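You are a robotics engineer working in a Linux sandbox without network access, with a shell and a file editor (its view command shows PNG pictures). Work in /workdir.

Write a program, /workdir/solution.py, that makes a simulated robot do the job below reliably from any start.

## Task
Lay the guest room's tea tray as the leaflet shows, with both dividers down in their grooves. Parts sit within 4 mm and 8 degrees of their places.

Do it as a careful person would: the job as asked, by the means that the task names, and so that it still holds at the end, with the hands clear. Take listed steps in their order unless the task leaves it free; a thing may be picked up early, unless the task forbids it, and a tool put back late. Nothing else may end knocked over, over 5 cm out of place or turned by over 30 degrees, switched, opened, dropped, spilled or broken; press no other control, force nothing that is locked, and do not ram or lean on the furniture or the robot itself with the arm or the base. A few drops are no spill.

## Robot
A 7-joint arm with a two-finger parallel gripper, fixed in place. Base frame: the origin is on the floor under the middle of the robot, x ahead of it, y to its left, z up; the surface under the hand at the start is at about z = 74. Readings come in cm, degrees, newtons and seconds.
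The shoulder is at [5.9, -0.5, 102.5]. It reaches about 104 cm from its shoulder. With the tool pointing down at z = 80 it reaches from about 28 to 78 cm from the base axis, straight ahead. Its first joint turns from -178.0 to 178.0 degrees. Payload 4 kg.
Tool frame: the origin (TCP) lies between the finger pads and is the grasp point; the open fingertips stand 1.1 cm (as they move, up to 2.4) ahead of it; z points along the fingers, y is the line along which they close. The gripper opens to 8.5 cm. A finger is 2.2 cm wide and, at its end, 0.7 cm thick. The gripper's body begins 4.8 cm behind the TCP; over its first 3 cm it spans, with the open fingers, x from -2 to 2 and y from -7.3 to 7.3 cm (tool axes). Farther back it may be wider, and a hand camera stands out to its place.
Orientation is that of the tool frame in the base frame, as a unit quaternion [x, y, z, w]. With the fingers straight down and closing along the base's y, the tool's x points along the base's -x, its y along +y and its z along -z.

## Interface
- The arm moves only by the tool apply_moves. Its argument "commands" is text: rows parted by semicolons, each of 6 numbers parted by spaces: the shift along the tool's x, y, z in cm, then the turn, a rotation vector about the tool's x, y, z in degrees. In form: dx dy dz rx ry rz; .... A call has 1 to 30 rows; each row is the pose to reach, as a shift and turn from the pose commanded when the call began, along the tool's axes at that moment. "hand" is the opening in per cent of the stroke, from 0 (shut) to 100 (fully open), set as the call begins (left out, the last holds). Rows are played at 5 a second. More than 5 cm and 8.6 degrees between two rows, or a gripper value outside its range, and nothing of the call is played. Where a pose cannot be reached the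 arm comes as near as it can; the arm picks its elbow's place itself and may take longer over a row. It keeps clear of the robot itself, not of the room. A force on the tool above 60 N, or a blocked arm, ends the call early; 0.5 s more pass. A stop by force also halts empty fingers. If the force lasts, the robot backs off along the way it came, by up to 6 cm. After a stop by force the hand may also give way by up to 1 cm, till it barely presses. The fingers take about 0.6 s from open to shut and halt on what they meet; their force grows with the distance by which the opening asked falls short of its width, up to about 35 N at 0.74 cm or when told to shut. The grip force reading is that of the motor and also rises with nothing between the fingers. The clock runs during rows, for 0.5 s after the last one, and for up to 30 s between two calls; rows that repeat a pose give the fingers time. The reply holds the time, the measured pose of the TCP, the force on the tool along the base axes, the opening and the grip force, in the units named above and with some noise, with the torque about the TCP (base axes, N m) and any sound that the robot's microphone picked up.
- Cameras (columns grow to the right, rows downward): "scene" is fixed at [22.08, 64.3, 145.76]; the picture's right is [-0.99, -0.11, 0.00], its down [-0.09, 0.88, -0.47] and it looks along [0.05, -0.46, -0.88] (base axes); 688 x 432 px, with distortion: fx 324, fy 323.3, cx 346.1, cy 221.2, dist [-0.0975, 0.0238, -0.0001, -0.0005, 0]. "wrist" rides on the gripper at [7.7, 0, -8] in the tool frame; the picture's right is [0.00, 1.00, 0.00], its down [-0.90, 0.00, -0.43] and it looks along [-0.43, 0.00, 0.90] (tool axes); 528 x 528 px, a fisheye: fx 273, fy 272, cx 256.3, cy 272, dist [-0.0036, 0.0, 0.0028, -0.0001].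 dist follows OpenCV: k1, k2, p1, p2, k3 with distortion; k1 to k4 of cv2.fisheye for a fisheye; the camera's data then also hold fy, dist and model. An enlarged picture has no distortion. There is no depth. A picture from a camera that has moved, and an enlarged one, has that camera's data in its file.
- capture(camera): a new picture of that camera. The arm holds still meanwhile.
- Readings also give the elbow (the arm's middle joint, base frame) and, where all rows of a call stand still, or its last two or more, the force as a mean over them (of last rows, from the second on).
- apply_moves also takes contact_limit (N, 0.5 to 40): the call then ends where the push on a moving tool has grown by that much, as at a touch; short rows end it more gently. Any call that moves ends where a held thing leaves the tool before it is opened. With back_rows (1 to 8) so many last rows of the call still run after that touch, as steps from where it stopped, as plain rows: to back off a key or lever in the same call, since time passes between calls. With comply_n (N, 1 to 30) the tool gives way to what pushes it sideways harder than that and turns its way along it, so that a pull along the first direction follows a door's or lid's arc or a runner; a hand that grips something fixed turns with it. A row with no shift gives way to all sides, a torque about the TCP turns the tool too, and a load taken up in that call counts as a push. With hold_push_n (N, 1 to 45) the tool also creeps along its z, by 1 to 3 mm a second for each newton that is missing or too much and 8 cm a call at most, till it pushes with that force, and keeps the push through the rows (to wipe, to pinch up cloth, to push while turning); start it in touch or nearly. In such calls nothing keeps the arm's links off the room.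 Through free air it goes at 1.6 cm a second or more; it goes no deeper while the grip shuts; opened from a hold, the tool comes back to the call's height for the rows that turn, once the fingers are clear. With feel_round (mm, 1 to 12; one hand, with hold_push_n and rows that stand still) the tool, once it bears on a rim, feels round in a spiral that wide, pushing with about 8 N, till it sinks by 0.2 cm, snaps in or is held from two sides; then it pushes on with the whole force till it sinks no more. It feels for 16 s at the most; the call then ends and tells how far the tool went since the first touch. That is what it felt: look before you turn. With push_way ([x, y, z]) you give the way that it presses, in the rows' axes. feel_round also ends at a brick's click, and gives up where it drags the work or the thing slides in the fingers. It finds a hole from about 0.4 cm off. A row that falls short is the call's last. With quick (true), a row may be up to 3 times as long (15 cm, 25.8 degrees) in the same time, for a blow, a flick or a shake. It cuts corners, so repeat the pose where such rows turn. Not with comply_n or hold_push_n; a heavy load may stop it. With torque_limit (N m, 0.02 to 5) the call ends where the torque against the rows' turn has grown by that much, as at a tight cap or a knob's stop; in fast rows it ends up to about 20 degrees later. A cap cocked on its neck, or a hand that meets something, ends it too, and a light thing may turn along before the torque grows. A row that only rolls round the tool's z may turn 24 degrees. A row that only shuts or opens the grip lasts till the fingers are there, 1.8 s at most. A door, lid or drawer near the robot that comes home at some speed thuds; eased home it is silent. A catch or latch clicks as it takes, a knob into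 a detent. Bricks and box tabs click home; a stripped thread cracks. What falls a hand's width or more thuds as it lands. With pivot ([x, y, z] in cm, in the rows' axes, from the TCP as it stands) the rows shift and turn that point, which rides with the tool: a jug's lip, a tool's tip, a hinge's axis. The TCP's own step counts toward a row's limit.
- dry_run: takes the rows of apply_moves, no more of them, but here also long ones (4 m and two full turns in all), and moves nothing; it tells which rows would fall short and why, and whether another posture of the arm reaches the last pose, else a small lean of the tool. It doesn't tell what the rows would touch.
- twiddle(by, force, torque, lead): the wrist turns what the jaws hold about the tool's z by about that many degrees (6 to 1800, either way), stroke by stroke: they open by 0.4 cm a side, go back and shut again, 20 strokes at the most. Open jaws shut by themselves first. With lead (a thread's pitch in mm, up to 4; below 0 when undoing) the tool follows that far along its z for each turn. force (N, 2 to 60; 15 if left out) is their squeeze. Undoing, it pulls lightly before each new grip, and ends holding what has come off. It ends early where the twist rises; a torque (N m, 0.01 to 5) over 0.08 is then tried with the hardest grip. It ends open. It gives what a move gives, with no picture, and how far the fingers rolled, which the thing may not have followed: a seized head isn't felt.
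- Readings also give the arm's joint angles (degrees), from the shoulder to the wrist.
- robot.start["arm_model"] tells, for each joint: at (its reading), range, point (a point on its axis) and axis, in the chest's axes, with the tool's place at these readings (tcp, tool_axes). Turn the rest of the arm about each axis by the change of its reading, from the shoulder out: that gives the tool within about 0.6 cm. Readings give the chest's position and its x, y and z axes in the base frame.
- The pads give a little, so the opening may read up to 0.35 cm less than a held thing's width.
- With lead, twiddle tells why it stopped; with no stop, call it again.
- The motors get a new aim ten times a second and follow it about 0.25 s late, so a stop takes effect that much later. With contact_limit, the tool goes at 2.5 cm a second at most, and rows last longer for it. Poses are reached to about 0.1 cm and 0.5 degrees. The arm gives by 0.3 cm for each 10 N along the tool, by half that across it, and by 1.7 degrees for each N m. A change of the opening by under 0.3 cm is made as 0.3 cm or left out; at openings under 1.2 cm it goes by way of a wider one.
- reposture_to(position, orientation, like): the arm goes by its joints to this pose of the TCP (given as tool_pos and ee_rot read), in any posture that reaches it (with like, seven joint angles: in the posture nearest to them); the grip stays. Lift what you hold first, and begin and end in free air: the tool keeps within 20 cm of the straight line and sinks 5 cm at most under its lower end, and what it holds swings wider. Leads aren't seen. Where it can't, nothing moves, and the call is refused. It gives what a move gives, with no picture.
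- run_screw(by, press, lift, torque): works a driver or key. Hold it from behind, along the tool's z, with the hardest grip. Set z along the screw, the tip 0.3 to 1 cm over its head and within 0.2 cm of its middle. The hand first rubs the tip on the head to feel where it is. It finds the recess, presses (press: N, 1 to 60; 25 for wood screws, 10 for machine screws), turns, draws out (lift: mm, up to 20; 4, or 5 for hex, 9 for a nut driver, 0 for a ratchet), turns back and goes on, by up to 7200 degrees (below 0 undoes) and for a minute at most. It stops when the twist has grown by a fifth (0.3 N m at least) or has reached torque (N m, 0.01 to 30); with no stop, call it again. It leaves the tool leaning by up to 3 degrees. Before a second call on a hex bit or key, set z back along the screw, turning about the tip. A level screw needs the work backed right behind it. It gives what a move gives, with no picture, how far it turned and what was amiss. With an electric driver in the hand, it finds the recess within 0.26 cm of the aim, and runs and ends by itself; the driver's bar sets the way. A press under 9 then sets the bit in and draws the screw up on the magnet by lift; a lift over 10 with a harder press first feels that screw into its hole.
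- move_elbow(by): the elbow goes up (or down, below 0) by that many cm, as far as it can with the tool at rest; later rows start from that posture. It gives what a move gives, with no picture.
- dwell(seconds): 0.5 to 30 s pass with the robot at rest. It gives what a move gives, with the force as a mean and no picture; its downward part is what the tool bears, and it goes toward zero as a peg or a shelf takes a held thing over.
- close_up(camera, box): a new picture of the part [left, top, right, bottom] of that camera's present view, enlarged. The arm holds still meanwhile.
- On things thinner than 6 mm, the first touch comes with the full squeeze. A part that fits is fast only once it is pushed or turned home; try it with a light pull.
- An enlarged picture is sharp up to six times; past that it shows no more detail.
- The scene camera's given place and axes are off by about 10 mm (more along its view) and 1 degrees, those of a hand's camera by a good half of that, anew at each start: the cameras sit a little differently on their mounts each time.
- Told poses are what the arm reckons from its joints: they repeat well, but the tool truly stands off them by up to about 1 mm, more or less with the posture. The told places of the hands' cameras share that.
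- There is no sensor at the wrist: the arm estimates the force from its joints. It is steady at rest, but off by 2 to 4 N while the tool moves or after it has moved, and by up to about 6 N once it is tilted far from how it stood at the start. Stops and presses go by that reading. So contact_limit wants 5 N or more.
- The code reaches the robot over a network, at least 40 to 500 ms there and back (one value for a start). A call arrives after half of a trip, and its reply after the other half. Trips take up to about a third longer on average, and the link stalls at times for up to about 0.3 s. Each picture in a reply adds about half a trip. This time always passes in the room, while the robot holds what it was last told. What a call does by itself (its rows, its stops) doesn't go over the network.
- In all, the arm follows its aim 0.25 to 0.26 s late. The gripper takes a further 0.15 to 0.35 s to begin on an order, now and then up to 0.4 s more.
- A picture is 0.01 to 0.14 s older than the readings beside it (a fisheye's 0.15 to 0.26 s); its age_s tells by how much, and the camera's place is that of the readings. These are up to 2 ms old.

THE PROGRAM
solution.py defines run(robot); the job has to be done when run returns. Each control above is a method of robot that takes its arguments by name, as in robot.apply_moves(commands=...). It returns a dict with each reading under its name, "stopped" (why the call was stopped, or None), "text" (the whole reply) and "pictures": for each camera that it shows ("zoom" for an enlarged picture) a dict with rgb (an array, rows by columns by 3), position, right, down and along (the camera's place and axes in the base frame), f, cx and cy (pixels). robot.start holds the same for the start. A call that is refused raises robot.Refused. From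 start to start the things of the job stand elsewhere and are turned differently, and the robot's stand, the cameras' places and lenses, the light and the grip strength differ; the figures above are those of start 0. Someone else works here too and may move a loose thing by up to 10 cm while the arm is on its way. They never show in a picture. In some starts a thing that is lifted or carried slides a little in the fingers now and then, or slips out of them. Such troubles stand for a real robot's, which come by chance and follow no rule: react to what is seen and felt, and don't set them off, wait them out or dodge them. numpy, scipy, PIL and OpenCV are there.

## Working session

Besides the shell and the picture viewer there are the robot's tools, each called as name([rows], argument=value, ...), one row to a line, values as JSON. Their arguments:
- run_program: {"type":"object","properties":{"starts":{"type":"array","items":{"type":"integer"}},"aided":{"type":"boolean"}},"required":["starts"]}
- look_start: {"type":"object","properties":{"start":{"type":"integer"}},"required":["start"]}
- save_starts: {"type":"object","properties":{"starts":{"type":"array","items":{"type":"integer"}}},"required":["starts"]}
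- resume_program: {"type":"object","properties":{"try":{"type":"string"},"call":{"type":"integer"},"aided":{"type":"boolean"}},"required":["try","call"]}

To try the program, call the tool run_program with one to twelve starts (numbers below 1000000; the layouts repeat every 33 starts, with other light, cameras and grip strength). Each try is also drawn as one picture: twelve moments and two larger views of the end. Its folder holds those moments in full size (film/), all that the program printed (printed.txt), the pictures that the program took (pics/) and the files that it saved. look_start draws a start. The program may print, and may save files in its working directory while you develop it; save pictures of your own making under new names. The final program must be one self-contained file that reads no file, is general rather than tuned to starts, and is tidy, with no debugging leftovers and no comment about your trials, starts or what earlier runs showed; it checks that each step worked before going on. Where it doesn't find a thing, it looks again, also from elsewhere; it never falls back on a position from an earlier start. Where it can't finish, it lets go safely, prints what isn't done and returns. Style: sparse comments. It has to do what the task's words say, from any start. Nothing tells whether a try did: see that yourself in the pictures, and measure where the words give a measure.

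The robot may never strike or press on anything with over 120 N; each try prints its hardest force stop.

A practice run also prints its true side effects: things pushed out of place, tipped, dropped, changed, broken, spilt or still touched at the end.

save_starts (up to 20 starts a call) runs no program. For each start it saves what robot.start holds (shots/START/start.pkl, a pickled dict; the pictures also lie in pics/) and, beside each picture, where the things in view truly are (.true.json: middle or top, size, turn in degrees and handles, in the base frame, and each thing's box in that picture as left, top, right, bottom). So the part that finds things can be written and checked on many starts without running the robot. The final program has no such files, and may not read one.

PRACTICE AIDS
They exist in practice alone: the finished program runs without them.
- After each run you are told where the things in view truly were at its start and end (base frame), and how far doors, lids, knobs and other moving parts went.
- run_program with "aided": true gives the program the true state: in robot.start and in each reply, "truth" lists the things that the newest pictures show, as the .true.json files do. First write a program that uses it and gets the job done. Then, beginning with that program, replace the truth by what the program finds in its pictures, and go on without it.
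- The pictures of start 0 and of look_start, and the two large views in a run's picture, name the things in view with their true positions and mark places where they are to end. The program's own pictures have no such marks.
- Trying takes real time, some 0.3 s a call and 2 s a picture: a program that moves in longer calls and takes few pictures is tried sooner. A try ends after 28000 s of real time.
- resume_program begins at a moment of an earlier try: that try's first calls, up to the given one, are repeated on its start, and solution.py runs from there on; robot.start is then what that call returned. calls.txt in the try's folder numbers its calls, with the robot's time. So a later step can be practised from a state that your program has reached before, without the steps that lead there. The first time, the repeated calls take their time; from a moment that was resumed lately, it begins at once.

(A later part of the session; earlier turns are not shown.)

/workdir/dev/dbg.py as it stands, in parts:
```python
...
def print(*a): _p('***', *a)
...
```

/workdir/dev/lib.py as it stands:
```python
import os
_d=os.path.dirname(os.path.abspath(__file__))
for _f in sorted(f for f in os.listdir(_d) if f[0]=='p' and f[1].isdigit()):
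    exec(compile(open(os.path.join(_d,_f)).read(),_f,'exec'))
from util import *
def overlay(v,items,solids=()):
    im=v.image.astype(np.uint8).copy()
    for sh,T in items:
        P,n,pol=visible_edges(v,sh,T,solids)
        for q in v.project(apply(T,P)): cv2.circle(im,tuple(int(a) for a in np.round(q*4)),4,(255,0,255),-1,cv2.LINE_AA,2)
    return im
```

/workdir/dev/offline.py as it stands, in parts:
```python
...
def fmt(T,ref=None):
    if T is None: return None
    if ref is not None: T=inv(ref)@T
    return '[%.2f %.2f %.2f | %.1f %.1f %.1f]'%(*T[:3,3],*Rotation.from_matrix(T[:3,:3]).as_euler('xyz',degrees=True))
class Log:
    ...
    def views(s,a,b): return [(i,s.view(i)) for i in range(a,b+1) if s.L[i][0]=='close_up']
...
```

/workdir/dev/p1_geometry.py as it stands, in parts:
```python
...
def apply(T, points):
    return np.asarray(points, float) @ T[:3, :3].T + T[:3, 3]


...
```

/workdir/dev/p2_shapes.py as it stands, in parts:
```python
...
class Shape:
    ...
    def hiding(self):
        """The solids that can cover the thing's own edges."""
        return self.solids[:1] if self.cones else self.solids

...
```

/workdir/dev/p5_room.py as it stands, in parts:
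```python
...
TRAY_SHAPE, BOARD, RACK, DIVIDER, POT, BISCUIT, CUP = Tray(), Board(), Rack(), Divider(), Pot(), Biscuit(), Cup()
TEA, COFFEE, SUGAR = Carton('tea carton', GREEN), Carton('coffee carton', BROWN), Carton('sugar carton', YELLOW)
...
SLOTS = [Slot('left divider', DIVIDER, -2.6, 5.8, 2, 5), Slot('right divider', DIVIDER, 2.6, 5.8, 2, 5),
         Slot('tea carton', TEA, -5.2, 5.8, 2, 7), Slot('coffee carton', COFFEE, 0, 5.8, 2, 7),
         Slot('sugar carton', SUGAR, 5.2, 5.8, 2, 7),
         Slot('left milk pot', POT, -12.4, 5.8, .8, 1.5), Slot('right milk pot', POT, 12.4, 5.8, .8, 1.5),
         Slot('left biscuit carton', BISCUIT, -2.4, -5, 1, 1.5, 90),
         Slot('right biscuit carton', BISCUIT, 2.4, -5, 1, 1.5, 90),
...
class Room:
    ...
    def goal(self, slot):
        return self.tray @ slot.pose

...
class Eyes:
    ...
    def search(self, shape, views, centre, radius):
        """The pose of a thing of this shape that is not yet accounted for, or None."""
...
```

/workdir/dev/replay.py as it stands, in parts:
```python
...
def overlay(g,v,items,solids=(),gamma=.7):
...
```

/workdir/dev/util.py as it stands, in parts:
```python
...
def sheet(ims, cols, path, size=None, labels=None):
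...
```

```bash
cd /workdir; cat dev/p6_*.py dev/p7_*.py
```

```text
# ---------------------------------------------------------------- planning grasps and routes

GAP, TIGHT_GAP = .9, .45
STEEPEST = 62
# How far a part may slide down in the fingers on its way without touching anything.
SAG = 2.4

Transfer = collections.namedtuple('Transfer', 'cost grasp gap goal', defaults=[np.inf, None, None, None])


class Grasp:
    """The tool's pose in a part's frame."""

    def __init__(self, shape, hold, y, z):
        x = np.cross(y, z)
        self.shape, self.width, self.cost = shape, hold.width, hold.cost
        self.pose = pose(hold.point + hold.aside * x + (hold.bite - tip_ahead(hold.width)) * z, np.stack([x, y, z], 1))

    def opening(self, gap):
        return round(min(self.width + 2 * gap, OPEN), 1)

    def tips(self):
        """Points on the ends of the fingers, in the part's frame."""
        across = np.outer((-1, 1), self.width / 2 + np.array([.3, .75])).ravel()
        return apply(self.pose, grid((-1.1, 0, 1.1), across, [tip_ahead(self.width)]))

    def fits(self):
        return clearance(apply(self.pose, hand_points(self.opening(TIGHT_GAP))), self.shape.solids) > .25


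@functools.lru_cache(None)
def grasps(shape):
    return [Grasp(shape, hold, y, z) for hold in shape.holds for y in (hold.axis, -hold.axis)
            for z in turn(np.outer(np.arange(0, 360, 7.5), hold.axis)) @ (-UP if abs(hold.axis[2]) < .5 else ALONG)]


def fall(tips, limit, solids):
    """How far above their goal the fingertips have to stop to stay clear; inf if that is over the limit."""
    return next((height for height in spread(0, limit, .05) if clearance(tips + height * UP, solids) > .22), np.inf)


class Planner:
    def __init__(self, arm, room):
        self.arm, self.room = arm, room

    def cost_at(self, T, grasp, gap, floors, things):
        """How awkward it is to take or leave a part with the tool at this pose; inf where it cannot be done."""
        arm, twist = self.arm, abs(self.arm.twist(T))
        if twist > 150 or not (arm.reaches(T) and arm.reaches(raised(T, grasp.shape.rise + 1))):
            return np.inf
        opened = hand_points(grasp.opening(gap))
        points = apply(T, np.vstack([opened, hand_points(grasp.width)]))
        above = clearance(points, floors)
        if above < .03 or clearance(points, things) < .15:
            return np.inf
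        room = clearance(np.vstack([apply(backed(T, back), opened) for back in (1, 4.5, 8)]), things)
        return np.inf if room < .25 else 40 * max(1.2 - room, 0) + 100 * max(.2 - above, 0) + .2 * max(twist - 100, 0)

    def transfer(self, part, start, goals):
        """The easiest way to bring a part from a pose to one of the goals."""
        shape, options = part.shape, grasps(part.shape)
        floors, things = self.room.floors(), self.room.things(part)
        ways, tips = np.array([grasp.pose[:3, 2] for grasp in options]), np.array([grasp.tips for grasp in options])
        known = {}

        def rough_costs(T, among, sink):
            leans = np.degrees(np.arccos(np.clip(-ways @ T[2, :3], -1, 1)))
            ok = among & (leans < STEEPEST)
            for solid in near(floors + things, T[:3, 3], 7):
                ok[ok] = solid.distance(apply(raised(T, sink), tips[ok])).min(1) > .03
            return np.where(ok, .5 * leans + .01 * leans ** 2, np.inf)

        def cost_at(T, grasp, gap):
            key = (T.round(2) + 0).tobytes(), grasp.width, gap
            if key not in known:
                known[key] = self.cost_at(T, grasp, gap, floors, near(things, T[:3, 3], 35))
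            return known[key]

        costs = rough_costs(start, True, 0) + [grasp.cost for grasp in options]
        costs = costs + [rough_costs(goal, costs < np.inf, shape.sink) for goal in goals]
        best = Transfer()
        for g, k in zip(*np.unravel_index(costs.argsort(None), costs.shape)):
            if costs[g, k] >= best.cost:
                break
            grasp, first, last = options[k], start @ options[k].pose, goals[g] @ options[k].pose
            cost, gap = min((cost_at(first, grasp, GAP), GAP), (cost_at(first, grasp, TIGHT_GAP) + 12, TIGHT_GAP))
            cost += costs[g, k] + 70 * sum(norm(ways[k] - way) < .2 for way in part.missed)
            if cost < best.cost and grasp.fits:
                height = fall(apply(goals[g], tips[k]), shape.sink, near(floors + things, last[:3, 3], 7))
                if height < np.inf:
                    cost += cost_at(raised(last, height), grasp, TIGHT_GAP)
                    cost += .04 * abs(self.arm.twist(last) - self.arm.twist(first))
                    best = Transfer(cost, grasp, gap, goals[g]) if cost < best.cost else best
        return best

    def into(self, part, start, slot):
        return self.transfer(part, start, [self.room.goal(slot) @ pose(R=R) for R in part.shape.alike])

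    def stopover(self, part, slot):
        """A transfer to a free spot from where the part is easier to lay."""
        shape, best = part.shape, Transfer()
        spots = self.room.free_spots(self.arm.shoulder, part)
        for R, span in shape.rests:
            for spot, heading in itertools.product(spots, range(0, span, 45)):
                T = resting(shape, rot('z', heading) @ R, spot, TOP)
                first = self.transfer(part, part.pose, [T @ pose(R=alike) for alike in shape.alike])
                if first.cost < best.cost:
                    cost = first.cost + self.rest_of_way(part, T, slot)
                    best = first._replace(cost=cost) if cost < best.cost else best
            if best.cost < 350:
                break
        return best

    def rest_of_way(self, part, T, slot):
        """What it costs to lay a part from a free spot, at once or after it has been set upright there."""
        cost = self.into(part, T, slot).cost
        if cost == np.inf and T[2, :3] @ part.shape.rests[0][0][2] < .9:
            upright = [resting(part.shape, rot('z', a) @ part.shape.rests[0][0], T[:3, 3], TOP) for a in range(0, 360, 60)]
            cost = 200 + self.transfer(part, T, upright).cost
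        return min(cost, 900)

    def route(self, goal, load=None):
        """Poses that lead to the goal: a load goes low over what is known, the empty hand over everything."""
        arm = self.arm
        points, solids = hand_points(round(arm.opening, 1)), self.room.floors() + self.room.things()
        if load is None:
            solids = [Solid(TOP * UP, (400, 400, 18.6))] + [s for s in solids if s.pose[2, 3] + s.half[2] > TOP + 9]
        pace, margin = 4.4 if load is None else 2.2, 1.1
        poses = [arm.pose] + arm.way_to(goal, pace)

        def moving(T):
            return apply(T, points) if load is None else np.vstack([apply(T, points), apply(T, load) - (SAG - margin) * UP])

        def height(T):
            around = near(solids, T[:3, 3], 25)
            lifts = (lift for lift in np.arange(0, 20, .4) if clearance(moving(arm.eased(raised(T, lift))), around) > margin)
            return T[2, 3] + next(lifts, 20)

        heights = np.array([height(T) for T in poses])
        apart = np.abs(np.subtract.outer(range(len(poses)), range(len(poses))))
        heights = (heights - (.7 * pace) * np.maximum(apart - 1, 0)).max(1)
        free = min(heights[0] - poses[0][2, 3], 6)
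        return ([raised(poses[0], free)] * int(free > .1 and arm.reaches(raised(poses[0], free)))
                + [arm.eased(raised(T, z - T[2, 3])) for T, z in zip(poses, heights)] + [goal])


# ---------------------------------------------------------------- the job

TRIES_A_SLOT, TRIES_IN_ALL = 7, 34


class Hands:
    """Picks parts up and sets them down. While one is held, in_hand is its pose in the tool's frame."""

    def __init__(self, arm, room, planner, eyes):
        self.arm, self.room, self.planner, self.eyes = arm, room, planner, eyes
        self.part = self.grasp = self.in_hand = self.origin = None

    def hover(self, part, grasp, gap):
        """Looks at the part from just over its grasp. Gives whether that grasp still suits."""
        arm, before = self.arm, part.pose
        arm.grip(grasp.opening(gap))
        above = part.pose @ backed(grasp.pose, 5.5)
        arm.move(self.planner.route(arm.eased(backed(above, 5))) + [above])
        if not self.eyes.refit(part, self.eyes.look(part.pose[:3, 3], 7)):
            raise Trouble(f'the {part.shape.name} is no longer there')
        shift, angle = offset(part.shape, part.pose, before)
        cost = self.planner.cost_at(part.pose @ grasp.pose, grasp, gap, self.room.floors(), self.room.things(part))
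        return shift < .8 and angle < 10 and cost < np.inf

    def pick(self, part, grasp, gap):
        arm, goal = self.arm, part.pose @ grasp.pose
        arm.move([backed(goal, 4.5)])
        arm.follow([goal], .5, contact_limit=7)
        arrived = norm(arm.pose[:3, 3] - goal[:3, 3]) < .5
        for squeeze in (.3, .6, .9):
            if arrived and arm.reading['gripper_force'] < part.shape.force:
                arm.grip(grasp.width - squeeze)
        if not arm.squeezes or abs(arm.opening - grasp.width) > .7:
            arm.grip(grasp.opening(gap))
            part.missed.append(grasp.pose[:3, 2])
            part.lose()
            raise Trouble(f'the {part.shape.name} was not caught')
        self.in_hand = inv(arm.pose) @ part.pose
        self.in_hand[1, 3] = inv(grasp.pose)[1, 3]
        self.part, self.grasp, self.origin, part.missed = part, grasp, part.pose, []
        part.lose()

    def carry(self, poses, pace, **options):
        stopped = self.arm.follow(poses, pace, **options)
        if not self.arm.squeezes:
            part, self.part = self.part, None
            part.lose(apply(self.arm.pose @ self.in_hand, NONE))
            self.arm.grip(self.grasp.opening(TIGHT_GAP))
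            raise Trouble(f'the {part.shape.name} slipped out')
        return stopped

    def bring(self, goal):
        """Carries the part to a pose in free air."""
        tool = goal @ inv(self.in_hand)
        route = self.planner.route(tool, apply(self.in_hand, self.part.shape.hull))
        if self.carry(route, 2.3) or norm(self.arm.pose[:3, 3] - tool[:3, 3]) > .6:
            raise Trouble('the arm stopped short with its load')

    def look_in_hand(self):
        """Measures how the part sits in the fingers, where it may have slid or swung. Gives the view."""
        shape, tool = self.part.shape, self.arm.pose
        view = self.eyes.look(apply(tool @ self.in_hand, -UP), 7.5)
        hiding, best = self.room.hiding(tool[:3, 3]), (0, None)
        pads = pose((tip_ahead(self.grasp.width) - 1) * UP)
        spreads = (.6, .2, .6, 3, 8, 4) if self.grasp.width > 1 else (.05, .05, .2, .4, 1, .4)
        for swing, slide in itertools.product((0, 10, -10, 22, -22), (0, .7, 1.4, 2.1, 2.8)):
            start = raised(tool @ pads @ pose(R=rot('y', swing)) @ inv(pads) @ self.in_hand, -slide)
            T = fit_pose([view], shape, start, hiding, (.6, .5, .4, .3, .2, .15, .1), spreads, tool[:3, :3])
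            support = edge_support([view], shape, T, hiding)[0] - .04 * bool(swing or slide)
            best = max(best, (support, T), key=lambda fit: fit[0])
            if best[0] > .8:
                break
        if best[0] < .4:
            raise Trouble(f'the {shape.name} cannot be made out in the fingers')
        self.in_hand = inv(tool) @ best[1]
        return view

    def line_up(self, goal, height, in_tray):
        """Holds the part right over its goal, as the camera sees both. Gives the goal as it was seen."""
        seen = goal
        for _ in range(4):
            view = self.look_in_hand()
            held = self.arm.pose @ self.in_hand
            if in_tray:
                tray = self.eyes.tray_in([view], placed(self.part.shape.solids, held))
                if tray is None:
                    raise Trouble('the tray is not where it was')
                seen = tray @ inv(self.room.tray) @ goal
            if self.part.shape.is_round:
                seen = seen @ pose(R=rot('z', turn_of(seen[:3, :3].T @ held[:3, :3])[2]))
            shift, angle = offset(self.part.shape, held, raised(seen, height))
            self.carry([raised(seen, height) @ inv(self.in_hand)], .6)
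            if shift < .35 and angle < 3:
                break
        return seen

    def lower(self, goal):
        """Lowers the part till it stands or the fingers near a rim. Gives how much of that way was left."""
        tool, shape = goal @ inv(self.in_hand), self.part.shape
        around = near(self.room.floors() + self.room.things(), tool[:3, 3], 7)
        height = min(fall(apply(tool @ inv(self.grasp.pose), self.grasp.tips), shape.sink, around), shape.sink)
        if not self.carry([raised(tool, height + .5)], .35, contact_limit=6):
            self.carry([raised(tool, height - .08)], .12, contact_limit=6)
        return self.arm.pose[2, 3] - tool[2, 3] - height

    def release(self):
        arm, part = self.arm, self.part
        part.pose, self.part = arm.pose @ self.in_hand, None
        arm.grip(self.grasp.opening(TIGHT_GAP))
        self.withdraw()

    def withdraw(self):
        arm = self.arm
        arm.follow([backed(arm.pose, 4), arm.eased(backed(arm.pose, 8))], 1.5)

    def put(self, goal, depth, in_tray):
        """Sets the part down at a goal that lies depth below the rim around it. Gives whether it went in."""
        height = SAG + depth + .1
        self.bring(raised(goal, height))
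        for aside in (0, 0, .2, -.2):
            seen = self.line_up(goal, height, in_tray)
            if self.lower(seen @ pose(aside * ACROSS)) < np.clip(.6 * depth, .3, .5) or not in_tray:
                self.release()
                return True
            self.carry([raised(seen, height) @ inv(self.in_hand)], 1)
        return False

    def let_go(self):
        """Ends whatever the hand was doing: a held part is set down where it came from."""
        if self.part is None:
            return self.withdraw()
        with contextlib.suppress(Trouble):
            return self.put(self.origin, self.part.shape.rise - SAG, False)
        if self.part is not None:
            self.arm.follow([raised(self.arm.pose, -15)], .25, contact_limit=6)
            self.release()


class Job:
    def __init__(self, robot):
        self.arm, self.room = Arm(robot), Room()
        self.planner = Planner(self.arm, self.room)
        self.eyes = Eyes(self.arm, self.room, self.planner)
        self.hands = Hands(self.arm, self.room, self.planner, self.eyes)

    def part_for(self, slot):
        """A loose part that is in the way on the tray, or else the one that makes for the shortest ways."""
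        room = self.room
        parts = room.loose(slot.shape)
        slots = [slot] + [s for s in room.missing() if s.shape is slot.shape and s is not slot]
        if not parts:
            raise Trouble(f'no {slot.shape.name} was found')
        return min(itertools.permutations(parts), key=lambda order: (not room.on_tray(order[0]), sum(
            norm(p.pose[:3, 3] - room.goal(s)[:3, 3]) ** .9 for p, s in zip(order, slots))))[0]

    def lay(self, slot):
        """Brings a part to the slot, or else to where it can be taken better."""
        eyes, hands, planner = self.eyes, self.hands, self.planner
        eyes.find_lost(slot.shape)
        part = self.part_for(slot)
        if slot.holds(inv(self.room.tray) @ part.pose):
            eyes.inspect(part, slot)
            if part.slot is slot or part.pose is None:
                return
        eyes.check_around(part)
        for _ in range(3):
            plan = planner.into(part, part.pose, slot)
            direct = plan.grasp is not None
            if not direct:
                plan = planner.stopover(part, slot)
            if plan.grasp is None:
                part.lose()
                raise Trouble(f'the {part.shape.name} cannot be taken where it lies')
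            if hands.hover(part, plan.grasp, plan.gap):
                break
        else:
            raise Trouble(f'the pictures disagree on the {part.shape.name}')
        hands.pick(part, plan.grasp, plan.gap)
        if not hands.put(plan.goal, slot.depth if direct else 0, direct):
            hands.let_go()
            eyes.review()
            raise Trouble(f'the {part.shape.name} does not go down')
        if direct:
            eyes.inspect(part, slot)

    def do(self):
        self.eyes.set_up()
        tries, reviewed = collections.Counter(), False
        while sum(tries.values()) < TRIES_IN_ALL:
            slot = next((slot for slot in self.room.missing() if tries[slot] < TRIES_A_SLOT), None)
            if slot is None and reviewed:
                break
            tries[slot] += 1
            try:
                self.lay(slot) if slot else self.eyes.review()
                reviewed = slot is None
            except Trouble as trouble:
                print(f'{slot.name if slot else "last look"}: {trouble}')
                self.hands.let_go()


def run(robot):
    job = Job(robot)
    try:
        job.do()
    except Trouble as trouble:
        print(trouble)
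    missing = job.room.missing()
    print('Not done: ' + ', '.join(slot.name for slot in missing) if missing else 'The tray is laid.')
```

```bash
cd /workdir; cat dev/dbg.py dev/offline.py dev/build.sh; cat /tmp/fake.py; ls runs; ls shots
```

```text
import pickle as _pk, time as _tm, traceback as _tb
_run = run
_CAP = 760
class _Over(BaseException): pass
class _Rec:
    def __init__(s, robot):
        s.r = robot; s.start = robot.start; s.Refused = robot.Refused; s.log = [('start', {}, robot.start)]
    def __getattr__(s, name):
        def f(**kw):
            if _state['job'] and _state['job'].arm.reading['time'] > _CAP: raise _Over()
            r = getattr(s.r, name)(**kw)
            q = dict(r); q['pictures'] = {k: dict(p, rgb=cv2.imencode('.png', p['rgb'], [cv2.IMWRITE_PNG_COMPRESSION, 1])[1]) for k, p in r['pictures'].items()}
            s.log.append((name, kw, q))
            if r.get('stopped'): _p('   STOP', r['stopped'][:60], r.get('ft_force'), r.get('gripper_force'), r.get('opening'))
            if 'sound' in r.get('text', ''): _p('   SOUND', [l for l in r['text'].split(chr(10)) if 'sound' in l])
            return r
        return f
_state = {'job': None, 'rec': None, 'lines': []}
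def _p(*a):
    j = _state['job']
    _state['lines'].append('%3d %5.0f ' % (len(_state['rec'].log) - 1, j.arm.reading['time'] if j else 0) + ' '.join(str(x) for x in a))
def _f(T, ref=None):
    if T is None: return None
    if ref is not None: T = inv(ref) @ T
    return '[%.2f %.2f %.2f | %.1f %.1f %.1f]' % (*T[:3, 3], *Rotation.from_matrix(T[:3, :3]).as_euler('xyz', degrees=True))
def _wrap(cls, name, after):
    old = getattr(cls, name)
    def new(self, *a, **k):
        t = _tm.process_time(); r = old(self, *a, **k); after(self, r, _tm.process_time() - t, *a); return r
    setattr(cls, name, new)
_es = edge_support
def edge_support(views, shape, T, solids=()):
    r = _es(views, shape, T, solids); _state.setdefault('all', {})[T.tobytes()] = _state[shape.name] = '%.2f/%d' % r; _state['last'] = _state['last ' + shape.name] = (views, shape, T, solids); return r
def _sup(T): return None if T is None else _state['all'].get(T.tobytes())
_wrap(Job, '__init__', lambda s, r, t, *a: _state.update(job=s))
_wrap(Eyes, 'set_up', lambda s, r, t: _p('setup', _f(s.room.tray), 'mount', _f(s.arm.mount), 'board', _f(s.room.board, s.room.tray), 'rack', _f(s.room.rack, s.room.tray)))
_wrap(Eyes, 'search', lambda s, r, t, sh, *a: _p(' search', sh.name, _f(r, s.room.tray), r is not None and '%.2f %.2f' % (_es(a[0], sh, r, s.room.hiding(r[:3, 3]))[0], colour_support(a[0], sh, r, s.room.hiding(r[:3, 3]))), '%.1fs' % t))
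_wrap(Eyes, 'refit', lambda s, r, t, p, v, k=None: (k is None or not r) and _p(' refit', p.shape.name, _f(p.pose, s.room.tray), _state[p.shape.name]))
_wrap(Eyes, 'tray_in', lambda s, r, t, *a: _state.update(traymsg='tray %s %s' % (_f(r, s.room.tray), _state['tray'])) or (r is None and _p(_state['traymsg'])))
_wrap(Eyes, 'inspect', lambda s, r, t, p, sl: _p(' INSPECT', sl.name, 'OK' if p.slot else 'BAD', _f(p.pose, s.room.goal(sl)), _sup(p.pose) or _state[p.shape.name], _state['traymsg']))
def _plan(s, r, t, p, *a):
    if r[1] is None: return _p(' plan none %.1fs' % t)
    A, B = p.pose @ r[1].pose, r[3] @ r[1].pose
    _p(' plan', p.shape.name, 'cost %.0f/%.0f w %.1f gap %.2f' % (r[0], r[1].cost, r[1].width, r[2]), 'lean %.0f %.0f twist %.0f %.0f' % (angle_between(A[:3, 2], -UP), angle_between(B[:3, 2], -UP), s.arm.twist(A), s.arm.twist(B)), 'to', _f(r[3], s.room.tray), '%.1fs' % t)
_wrap(Planner, 'into', lambda s, r, t, p, st, sl: st is p.pose and _plan(s, r, t, p))
_wrap(Planner, 'stopover', _plan)
_wrap(Hands, 'pick', lambda s, r, t, *a: _p(' picked open', s.arm.opening, 'force', s.arm.reading['gripper_force'], 'inhand', _f(s.grasp.pose @ s.in_hand)))
_wrap(Hands, 'look_in_hand', lambda s, r, t: _p(' inhand', _f(s.grasp.pose @ s.in_hand), '%.2f' % _es([r], s.part.shape, s.arm.pose @ s.in_hand, s.room.hiding(s.arm.pose[:3, 3]))[0], 'F', s.arm.reading['gripper_force'], '%.1fs' % t))
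_wrap(Eyes, 'search', lambda s, r, t, sh, *a: _state.setdefault('found', []).append((len(_state['rec'].log) - 1, sh.name, r)))
_wrap(Hands, 'line_up', lambda s, r, t, g, h, i: _p(' lined', _f(s.arm.pose @ s.in_hand, raised(r, h)), _state.get('traymsg')))
_wrap(Hands, 'lower', lambda s, r, t, g, *a: _p(' lowered %.2f' % r, _f(s.arm.pose @ s.in_hand, g), s.arm.reading['ft_force']))
_wrap(Eyes, 'review', lambda s, r, t: _p('review', _state['traymsg']))
_print = print
def print(*a): _p('***', *a)
def run(robot):
    rec = _state['rec'] = _Rec(robot); _state['lines'].clear()
    try: _run(rec)
    except _Over: _p('*** time cap')
    except Exception: _p(_tb.format_exc())
    if type(robot).__name__ != 'Replay':
        _pk.dump(rec.log, open('log.pkl', 'wb')); open('trace.txt', 'w').write('\n'.join(_state['lines']) + '\n')
        _print('\n'.join(l for l in _state['lines'] if '***' in l or 'Traceback' in l or 'BAD' in l)[-700:])
import re,time
from lib import *
def parse(s):
    v=[float(x) for x in s.replace('|',' ').split()]; return pose(v[:3],Rotation.from_euler('xyz',v[3:],degrees=True).as_matrix())
def fmt(T,ref=None):
    if T is None: return None
    if ref is not None: T=inv(ref)@T
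    return '[%.2f %.2f %.2f | %.1f %.1f %.1f]'%(*T[:3,3],*Rotation.from_matrix(T[:3,:3]).as_euler('xyz',degrees=True))
class Log:
    def __init__(s,run):
        s.L=pickle.load(open(f'/workdir/runs/{run}/log.pkl','rb')); s.tr=open(f'/workdir/runs/{run}/trace.txt').read().split('\n')
        class R: start=s.L[0][2]
        s.job=j=Job(R); l=[l for l in s.tr if 'setup' in l][0]; P=[parse(x) for x in re.findall(r'\[(.*?)\]',l)]
        s.room=r=j.room; r.tray=P[0]; j.arm.mount=P[1]; r.board=P[0]@P[2]; r.rack=P[0]@P[3]
        for p,l in zip(r.parts,[l for l in s.tr if 'search' in l][1:12]): p.pose=r.tray@parse(re.findall(r'\[(.*?)\]',l)[0])
    def views(s,a,b): return [(i,s.view(i)) for i in range(a,b+1) if s.L[i][0]=='close_up']
    def view(s,i):
        arm=s.job.arm; arm.reading=[r for n,k,r in s.L[:i] if 'tool_pos' in r][-1]
        class Rb:
            def close_up(self,**k):
                r=s.L[i][2]; return dict(r,pictures={k:dict(p,rgb=cv2.imdecode(p['rgb'],1)) for k,p in r['pictures'].items()})
        arm.robot=Rb(); return s.job.eyes.look(arm.pose[:3,3]+[0,0,-20],10)
#!/bin/bash
cd /workdir; cat dev/p[0-9]_*.py > solution.py
[ "$1" = final ] || cat dev/dbg.py >> solution.py
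[ -n "$2" ] && cat $2 >> solution.py
python3 -m py_compile solution.py && wc -l solution.py
import sys; sys.path.insert(0,'/workdir/dev')
import pickle,json,glob,os,numpy as np
from PIL import Image
from replay import *
from scipy.spatial.transform import Rotation as Ro
# dry check of the wrapper: perfect arm, pictures from an earlier run in order
class Fake:
    class Refused(Exception): pass
    def __init__(s):
        s.start=pickle.load(open('/workdir/shots/0/start.pkl','rb')); s.r=dict(s.start,pictures={})
        s.F=sorted(glob.glob('/workdir/runs/007_start0/pics/*_zoom.png'),key=lambda f:int(os.path.basename(f).split('_')[0]))
    def close_up(s,**k):
        f=s.F.pop(0); return dict(stopped=None,pictures={'zoom':dict(json.load(open(f[:-3]+'json')),rgb=np.array(Image.open(f).convert('RGB')))})
    def apply_moves(s,commands,hand=None,**k):
        v=np.array(commands.split(';')[-1].split(),float); R=Ro.from_quat(s.r['ee_rot'])
        s.r=dict(s.r,tool_pos=s.r['tool_pos']+R.apply(v[:3]),ee_rot=(R*Ro.from_rotvec(v[3:],degrees=True)).as_quat(),time=s.r['time']+8)
        if hand is not None: s.r.update(opening=hand*.085,gripper_force=20*(hand<65))
        return s.r
os.chdir('/tmp'); g={}; exec(open('/workdir/solution.py').read(),g); g['run'](Fake())
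001_start0
003_start5
004_start4
005_start1
005_start10
005_start12
005_start2
005_start3
005_start5
005_start6
005_start8
006_start0
007_start0
007_start10
007_start2
008_start0
008_start1
008_start10
008_start12
008_start13
008_start2
008_start3
008_start4
008_start6
009_start0
009_start1
009_start10
009_start12
009_start2
009_start3
009_start4
009_start5
009_start6
009_start7
009_start8
009_start9
0
1
10
11
12
13
14
15
2
3
4
5
6
7
8
9
```

```bash
cd /workdir; bash dev/build.sh dev; cat dev/lib.py dev/replay.py dev/pics.py; cat > /tmp/t7.py <<'E'
import sys; sys.path.insert(0,'/workdir/dev')
from offline import *
g=Log('009_start7')
print('\n'.join(g.tr[:120]))
E
python3 /tmp/t7.py | cut -c1-170
```

```text
1683 solution.py
import os
_d=os.path.dirname(os.path.abspath(__file__))
for _f in sorted(f for f in os.listdir(_d) if f[0]=='p' and f[1].isdigit()):
    exec(compile(open(os.path.join(_d,_f)).read(),_f,'exec'))
from util import *
def overlay(v,items,solids=()):
    im=v.image.astype(np.uint8).copy()
    for sh,T in items:
        P,n,pol=visible_edges(v,sh,T,solids)
        for q in v.project(apply(T,P)): cv2.circle(im,tuple(int(a) for a in np.round(q*4)),4,(255,0,255),-1,cv2.LINE_AA,2)
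    return im
import sys,pickle,cv2,numpy as np,os
sys.path.insert(0,'/workdir/dev')
class End(BaseException): pass
class Replay:
    class Refused(Exception): pass
    def __init__(s,run,until=10**9):
        s.log=pickle.load(open(f'/workdir/runs/{run}/log.pkl','rb')); s.start=s.log[0][2]; s.k=0; s.until=until
    def __getattr__(s,name):
        def f(**kw):
            s.k+=1
            if s.k>=len(s.log) or s.k>s.until: raise End()
            n,a,r=s.log[s.k]
            if n!=name: print('DIVERGED at',s.k,n,name); raise End()
            return dict(r,pictures={k:dict(p,rgb=cv2.imdecode(p['rgb'],1)) for k,p in r['pictures'].items()})
        return f
def replay(run,until=10**9,src=None):
    g={'__name__':'sol'}; exec(compile(open(src or f'/workdir/runs/{run}/solution.py').read(),'sol','exec'),g)
    try: g['run'](Replay(run,until))
    except End: pass
    return g
def overlay(g,v,items,solids=(),gamma=.7):
    im=(255*(v.image/255)**gamma).astype(np.uint8).copy()
    for sh,T in items:
        P,n,pol=g['visible_edges'](v,sh,T,solids)
        if len(P)<1: continue
        f,c=g['find_edges'](v,g['apply'](T,P),n,pol,.25); q=v.project(g['apply'](T,P))
        ok=np.clip(c/.06-.3,0,1)*np.exp(-(np.linalg.norm(f-q,axis=1)/v.scale(T[:3,3])/(.08+1.2/v.scale(T[:3,3])))**2)
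        for a,o in zip(q,ok): cv2.circle(im,tuple(int(x) for x in np.round(a*4)),6,(0,255,0) if o>.5 else (255,0,255),-1,cv2.LINE_AA,2)
    return im
import sys,glob,os; sys.path.insert(0,'/workdir/dev')
from util import *
run,a,b=sys.argv[1],int(sys.argv[2]),int(sys.argv[3]); size=int(sys.argv[4]) if len(sys.argv)>4 else 240
F=sorted(glob.glob(f'/workdir/runs/{run}/pics/*_zoom.png'),key=lambda f:int(os.path.basename(f).split('_')[0]))
F=[f for f in F if a<=int(os.path.basename(f).split('_')[0])<=b][:int(sys.argv[5]) if len(sys.argv)>5 else 32]
sheet([np.array(Image.open(f).convert('RGB')) for f in F],1920//size,'/tmp/a.png',size,[os.path.basename(f).split('_')[0] for f in F])
 17    26  search rack [-22.45 7.52 0.01 | -0.0 -0.0 179.9] 0.90 0.88 0.3s
 17    26  search divider [-20.66 7.51 3.11 | 0.0 0.0 179.9] 0.91 0.67 0.1s
 17    26  search divider [-24.25 7.52 3.11 | -0.0 -0.0 179.9] 0.91 0.65 0.1s
 17    26  search tea carton [29.61 -3.57 4.40 | 0.0 0.0 93.6] 0.88 0.79 0.4s
 17    26  search coffee carton [-34.13 13.88 4.40 | -0.0 -0.0 -175.6] 0.90 0.63 0.4s
 17    26  search sugar carton [24.80 2.86 4.40 | -0.0 -0.0 -148.9] 0.91 0.96 0.4s
 17    26  search milk pot [-31.89 -1.05 1.25 | 0.0 0.0 45.1] 0.80 0.87 0.4s
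 17    26  search milk pot [21.00 -13.54 1.25 | 0.0 0.0 45.0] 0.87 0.86 0.5s
 17    26  search biscuit carton [-38.64 -2.39 0.90 | 0.0 0.0 67.4] 0.91 0.86 0.5s
 17    26  search biscuit carton [30.71 -9.76 0.90 | -0.0 0.0 -40.4] 0.91 0.52 1.1s
 17    26  search cup [-22.78 -8.14 3.21 | 0.0 -0.0 113.9] 0.88 0.99 0.8s
 17    26  search cup [30.70 10.65 3.20 | 0.0 -0.0 162.2] 0.91 1.00 0.5s
 17    26 setup [44.68 41.64 74.90 | -0.0 -0.0 -45.1] mount [0.21 -0.66 0.19 | -0.8 -0.4 -0.4] board [0.04 -2.50 0.00 | 0.0 0.0 -0.1] rack [-22.45 7.52 0.01 | -0.0 -0.0 1
 19    36  plan divider cost 8 w 5.6 gap 0.90 lean 0 0 twist 70 86 to [-2.60 5.80 4.50 | 0.0 0.0 180.0] 0.0s
 22    43  refit divider [-20.67 7.51 3.09 | -0.0 0.0 179.9] 0.79/64
 25    48  picked open 5.59 force 16.5 inhand [-0.05 0.00 0.03 | 0.1 -0.2 0.4]
 26    48    STOP stopped in row 14: the held thing left the tool; the command [1.5, 0.7, -0.4] 0.0 5.12
 26    52 *** left divider: the divider slipped out
 29    55  search divider [-21.70 8.64 2.22 | 96.6 85.4 -172.8] 0.73 0.97 1.3s
 31    59  plan none 0.0s
 31    59  plan none 1.5s
 31    59 *** left divider: the divider cannot be taken where it lies
 34    64  plan divider cost 8 w 5.6 gap 0.90 lean 0 0 twist 68 86 to [-2.60 5.80 4.50 | 0.0 0.0 180.0] 0.0s
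 37    68  refit divider [-24.30 7.54 2.85 | 0.2 -1.7 179.6] 0.83/64
 40    74  picked open 5.59 force 20.6 inhand [-0.02 0.00 0.04 | 0.1 -0.1 0.2]
 42    78  inhand [-0.00 -0.01 -0.41 | 0.1 0.1 -0.2] 0.88 F 20.5 0.1s
 44    79  inhand [-0.00 -0.02 -0.36 | 0.3 0.1 -0.4] 0.87 F 20.6 0.1s
 45    80  lined [0.01 0.01 -0.07 | 0.1 0.0 0.1] tray [0.02 0.02 0.01 | -0.0 -0.0 0.1] 0.73/335
 46    80    STOP stopped in row 8: the force on the tool changed by as much a [-1.5, 0.5, 0.3] 20.9 5.59
 46    82  lowered 2.88 [-0.03 0.03 2.88 | 0.3 -0.0 0.1] [-1.5, 0.5, 0.3]
 48    84  inhand [-0.11 -0.01 -0.38 | -0.1 2.8 0.0] 0.91 F 20.5 0.1s
 49    85  lined [-0.06 -0.03 0.01 | -0.3 0.0 -0.1] tray [-0.02 -0.02 0.01 | -0.0 -0.0 0.0] 0.78/328
 50    85    STOP stopped in row 8: the force on the tool changed by as much a [-0.1, -0.7, 0.3] 20.7 5.59
 50    87  lowered 2.85 [0.02 0.00 2.85 | -0.2 -0.1 0.0] [-0.1, -0.7, 0.3]
 52    88  inhand [-0.29 -0.02 -0.36 | 0.1 7.2 -0.5] 0.90 F 20.0 0.1s
 54    89  inhand [-0.25 -0.01 -0.49 | -0.6 4.1 0.5] 0.82 F 20.4 0.1s
 56    90  inhand [-0.29 -0.00 -0.37 | 0.1 7.1 -0.3] 0.87 F 20.5 0.1s
 58    92  inhand [-0.26 -0.00 -0.50 | -0.9 4.2 0.7] 0.79 F 20.6 0.1s
 59    93  lined [-0.06 0.01 0.04 | -0.1 0.1 0.4] tray [0.04 0.01 0.01 | 0.0 -0.0 -0.0] 0.79/356
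 60    93    STOP stopped in row 8: the force on the tool changed by as much a [0.9, 0.0, 0.5] 20.8 5.59
 60    95  lowered 2.74 [0.01 -0.12 2.74 | -0.0 0.0 -0.0] [0.9, 0.0, 0.5]
 62    96  inhand [-0.28 0.01 -0.34 | -0.1 8.1 -0.2] 0.88 F 20.4 0.1s
 64    97  inhand [-0.26 -0.02 -0.47 | -0.2 5.4 0.2] 0.79 F 21.2 0.1s
 65    99  lined [0.05 -0.03 -0.00 | -0.2 -0.2 0.3] tray [0.06 -0.01 0.01 | 0.0 -0.0 0.0] 0.78/356
 66    99    STOP stopped in row 8: the force on the tool changed by as much a [-1.2, -0.6, 1.4] 20.5 5.59
 66   101  lowered 2.76 [-0.06 0.13 2.76 | -0.1 -0.1 -0.1] [-1.2, -0.6, 1.4]
 67   102 *** left divider: the divider does not go down
 69   105  inhand [-0.25 -0.01 -0.32 | 0.0 8.5 0.2] 0.92 F 20.7 0.1s
 71   107  inhand [-0.27 0.00 -0.32 | 0.1 8.7 0.3] 0.89 F 20.1 0.1s
 72   108  lined [-0.00 0.00 -0.01 | 0.2 -0.4 0.4] tray [0.06 -0.01 0.01 | 0.0 -0.0 0.0] 0.78/356
 74   113  lowered 0.17 [0.05 -0.03 0.16 | 0.1 0.1 -0.1] [0.6, -0.8, 3.8]
 78   119  plan none 0.0s
 78   119  plan none 1.3s
 78   119 *** left divider: the divider cannot be taken where it lies
 81   124  plan none 0.0s
 81   124  plan none 1.3s
 81   124 *** left divider: the divider cannot be taken where it lies
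 84   130  plan none 0.0s
 84   130  plan none 1.3s
 84   130 *** left divider: the divider cannot be taken where it lies
 87   135  plan none 0.0s
 87   135  plan none 1.3s
 87   135 *** left divider: the divider cannot be taken where it lies
 90   140  plan divider cost 9 w 5.6 gap 0.90 lean 2 0 twist 68 90 to [2.60 5.80 4.50 | 0.0 0.0 180.0] 0.0s
 93   144  refit divider [-24.33 7.61 2.80 | -0.0 -2.0 179.2] 0.84/64
 96   150  picked open 5.59 force 21.1 inhand [-0.02 0.00 0.02 | 0.1 -0.1 -0.2]
 98   154  inhand [0.04 -0.03 0.31 | -0.2 2.4 0.1] 0.90 F 18.7 0.1s
 99   155  lined [0.04 -0.02 0.05 | -0.3 0.0 -0.2] tray [-0.01 0.00 0.00 | -0.0 -0.0 -0.1] 0.68/244
101   160  lowered -0.03 [0.02 -0.01 -0.03 | -0.3 0.1 -0.2] [0.8, 0.8, 0.3]
107   169  INSPECT right divider OK [0.08 -0.07 -0.09 | 1.0 0.7 179.8] 0.78/143 tray [0.04 -0.00 0.01 | 0.0 -0.0 -0.1] 0.84/599
109   173  plan tea carton cost 2 w 4.6 gap 0.90 lean 0 0 twist 30 83 to [-5.20 5.80 6.40 | 0.0 0.0 180.0] 0.0s
112   179  refit tea carton [29.61 -3.56 4.40 | 0.0 0.0 92.4] 0.87/177
115   184  picked open 4.56 force 7.1 inhand [-0.06 0.00 -0.06 | 0.1 0.3 -0.0]
117   190  inhand [-0.16 0.03 -0.17 | 0.1 -0.0 -0.2] 0.92 F 7.7 0.1s
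118   192  lined [0.02 0.07 0.06 | 0.1 -0.4 -0.3] tray [0.01 -0.01 0.00 | -0.0 -0.0 -0.0] 0.85/250
119   192    STOP stopped in row 12: the force on the tool changed by as much  [-1.0, -0.2, 1.9] 7.1 4.56
119   195  lowered 3.28 [-0.06 0.04 3.28 | 0.0 0.1 0.1] [-1.0, -0.2, 1.9]
121   196  inhand [-0.13 0.02 -0.18 | -0.1 -0.0 -0.0] 0.91 F 7.3 0.1s
122   198  lined [-0.01 -0.01 0.01 | -0.2 0.1 0.3] tray [-0.00 -0.00 0.00 | -0.0 -0.0 0.0] 0.86/255
123   198    STOP stopped in row 12: the force on the tool changed by as much  [0.5, -0.5, 1.7] 7.7 4.56
123   200  lowered 3.26 [0.02 0.01 3.26 | -0.2 0.1 -0.2] [0.5, -0.5, 1.7]
125   202  inhand [-0.15 -0.02 -0.13 | -0.1 0.2 -0.0] 0.92 F 7.2 0.1s
126   203  lined [0.01 -0.05 0.01 | 0.4 0.2 0.2] tray [0.03 0.04 0.00 | -0.0 -0.0 0.0] 0.85/250
127   203    STOP stopped in row 12: the force on the tool changed by as much  [-0.3, 1.0, 2.1] 7.5 4.56
127   206  lowered 3.29 [0.02 -0.03 3.29 | 0.3 -0.2 0.2] [-0.3, 1.0, 2.1]
133   215  INSPECT tea carton BAD None 0.34/343 tray [-0.01 0.05 0.01 | 0.0 0.0 0.1] 0.70/578
135   218  search tea carton [-11.63 6.29 3.89 | 91.8 -0.8 -88.6] 0.61 0.84 4.4s
137   224  plan tea carton cost 95 w 3.4 gap 0.90 lean 37 52 twist 64 -11 to [-5.20 5.80 6.40 | 0.0 0.0 180.0] 0.0s
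140   232  refit tea carton None 0.30/96
140   232 *** tea carton: the tea carton is no longer there
143   237  search tea carton [-10.92 6.69 2.13 | 90.8 3.7 -85.9] 0.74 0.99 2.8s
145   241  plan none 0.0s
145   241  plan none 5.6s
145   241 *** tea carton: the tea carton cannot be taken where it lies
148   251  plan none 0.0s
148   251  plan none 5.6s
148   251 *** tea carton: the tea carton cannot be taken where it lies
151   260  plan none 0.0s
151   260  plan none 5.7s
151   260 *** tea carton: the tea carton cannot be taken where it lies
154   270  plan none 0.0s
154   270  plan none 5.8s
154   270 *** tea carton: the tea carton cannot be taken where it lies
157   280  plan none 0.0s
157   280  plan none 5.6s
157   280 *** tea carton: the tea carton cannot be taken where it lies
160   290  plan coffee carton cost 58 w 3.4 gap 0.90 lean 23 22 twist -27 -2 to [0.00 5.80 6.40 | 0.0 0.0 180.0] 0.1s
163   296  refit coffee carton [-34.16 13.87 4.40 | -0.0 -0.0 -175.7] 0.70/74
166   302  picked open 3.4 force 9.0 inhand [0.00 0.09 0.01 | 0.1 0.0 -0.2]
168   307  inhand [-0.02 0.14 0.35 | 3.8 0.2 0.7] 0.75 F 11.3 0.2s
170   308  inhand [-0.04 0.21 0.32 | 4.0 0.4 0.8] 0.82 F 11.0 0.1s
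171   309  lined [-0.08 -0.03 -0.01 | -0.2 0.2 -0.1] tray [-0.02 -0.05 0.00 | 0.0 -0.0 -0.0] 0.82/299
172   309    STOP stopped in row 3: the force on the tool changed by as much a [-0.1, 3.0, 1.1] 11.4 3.37
172   311  lowered 6.38 [-0.03 -0.03 6.38 | -0.1 0.2 -0.0] [-0.1, 3.0, 1.1]
174   312  inhand [-0.06 0.22 0.40 | 5.8 0.6 0.6] 0.83 F 11.5 0.1s
175   313  lined [0.02 0.07 0.10 | 0.2 0.1 -0.3] tray [-0.04 -0.01 0.00 | 0.0 -0.0 -0.1] 0.84/300
176   313    STOP stopped in row 4: the force on the tool changed by as much a [0.6, 4.1, -0.1] 10.6 3.37
176   314  lowered 6.41 [0.06 -0.12 6.41 | -0.1 0.1 -0.4] [0.6, 4.1, -0.1]
178   315  inhand [-0.07 0.27 0.52 | 8.5 0.5 0.4] 0.79 F 10.6 0.1s
179   316  lined [0.04 -0.07 0.07 | 0.1 0.1 0.1] tray [-0.03 0.02 0.01 | 0.0 -0.0 -0.1] 0.81/305
```

```bash
cd /workdir; cat > /tmp/t7.py <<'E'
import sys; sys.path.insert(0,'/workdir/dev')
from offline import *
g=Log('009_start7'); r=g.room; e=g.job.eyes
# state after slip: first divider lost
r.parts[0].pose=None
print([i for i,_ in g.views(26,145)])
vs=[v for i,v in g.views(27,29)]
c=apply(r.tray,(-2.6,5.8,0))
t=time.time(); T=e.search(DIVIDER,vs,c,17); print(len(vs),fmt(T,r.tray),time.time()-t)
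ims=[overlay(v,[(DIVIDER,T)] if T is not None else [],r.hiding(c)) for v in vs]
# with the inspect views
r.parts[1].pose=r.goal(SLOTS[1])
vs=[v for i,v in g.views(102,107)]
t=time.time(); T=e.search(DIVIDER,vs,c,17); print(len(vs),fmt(T,r.tray),time.time()-t)
ims+=[overlay(v,[(DIVIDER,T)] if T is not None else [],r.hiding(c)) for v in vs]
if T is not None: r.parts[0].pose=T
r.parts[2].pose=None
vs=[v for i,v in g.views(131,145)]
c=apply(r.tray,(-6,5.8,0))
for sel in (vs[:3],vs[2:]):
  t=time.time(); T=e.search(TEA,sel,c,17); print(len(sel),fmt(T,r.tray),time.time()-t)
  ims+=[overlay(v,[(TEA,T)] if T is not None else [],r.hiding(c)) for v in sel]
sheet(ims,4,'/tmp/a.png',450)
E
python3 /tmp/t7.py | cut -c1-170
```

```text
[29, 31, 34, 37, 42, 44, 48, 52, 54, 56, 58, 62, 64, 69, 71, 78, 81, 84, 87, 90, 93, 98, 105, 107, 109, 112, 117, 121, 125, 131, 133, 135, 137, 140, 143, 145]
1 None 1.6011464595794678
2 [3.16 6.05 3.38 | 177.4 -1.9 -178.8] 7.391024112701416
3 [-10.67 5.63 5.44 | -179.6 -56.2 179.5] 17.527363061904907
5 [-10.66 5.63 5.42 | -179.7 -55.9 179.7] 34.54555058479309
```

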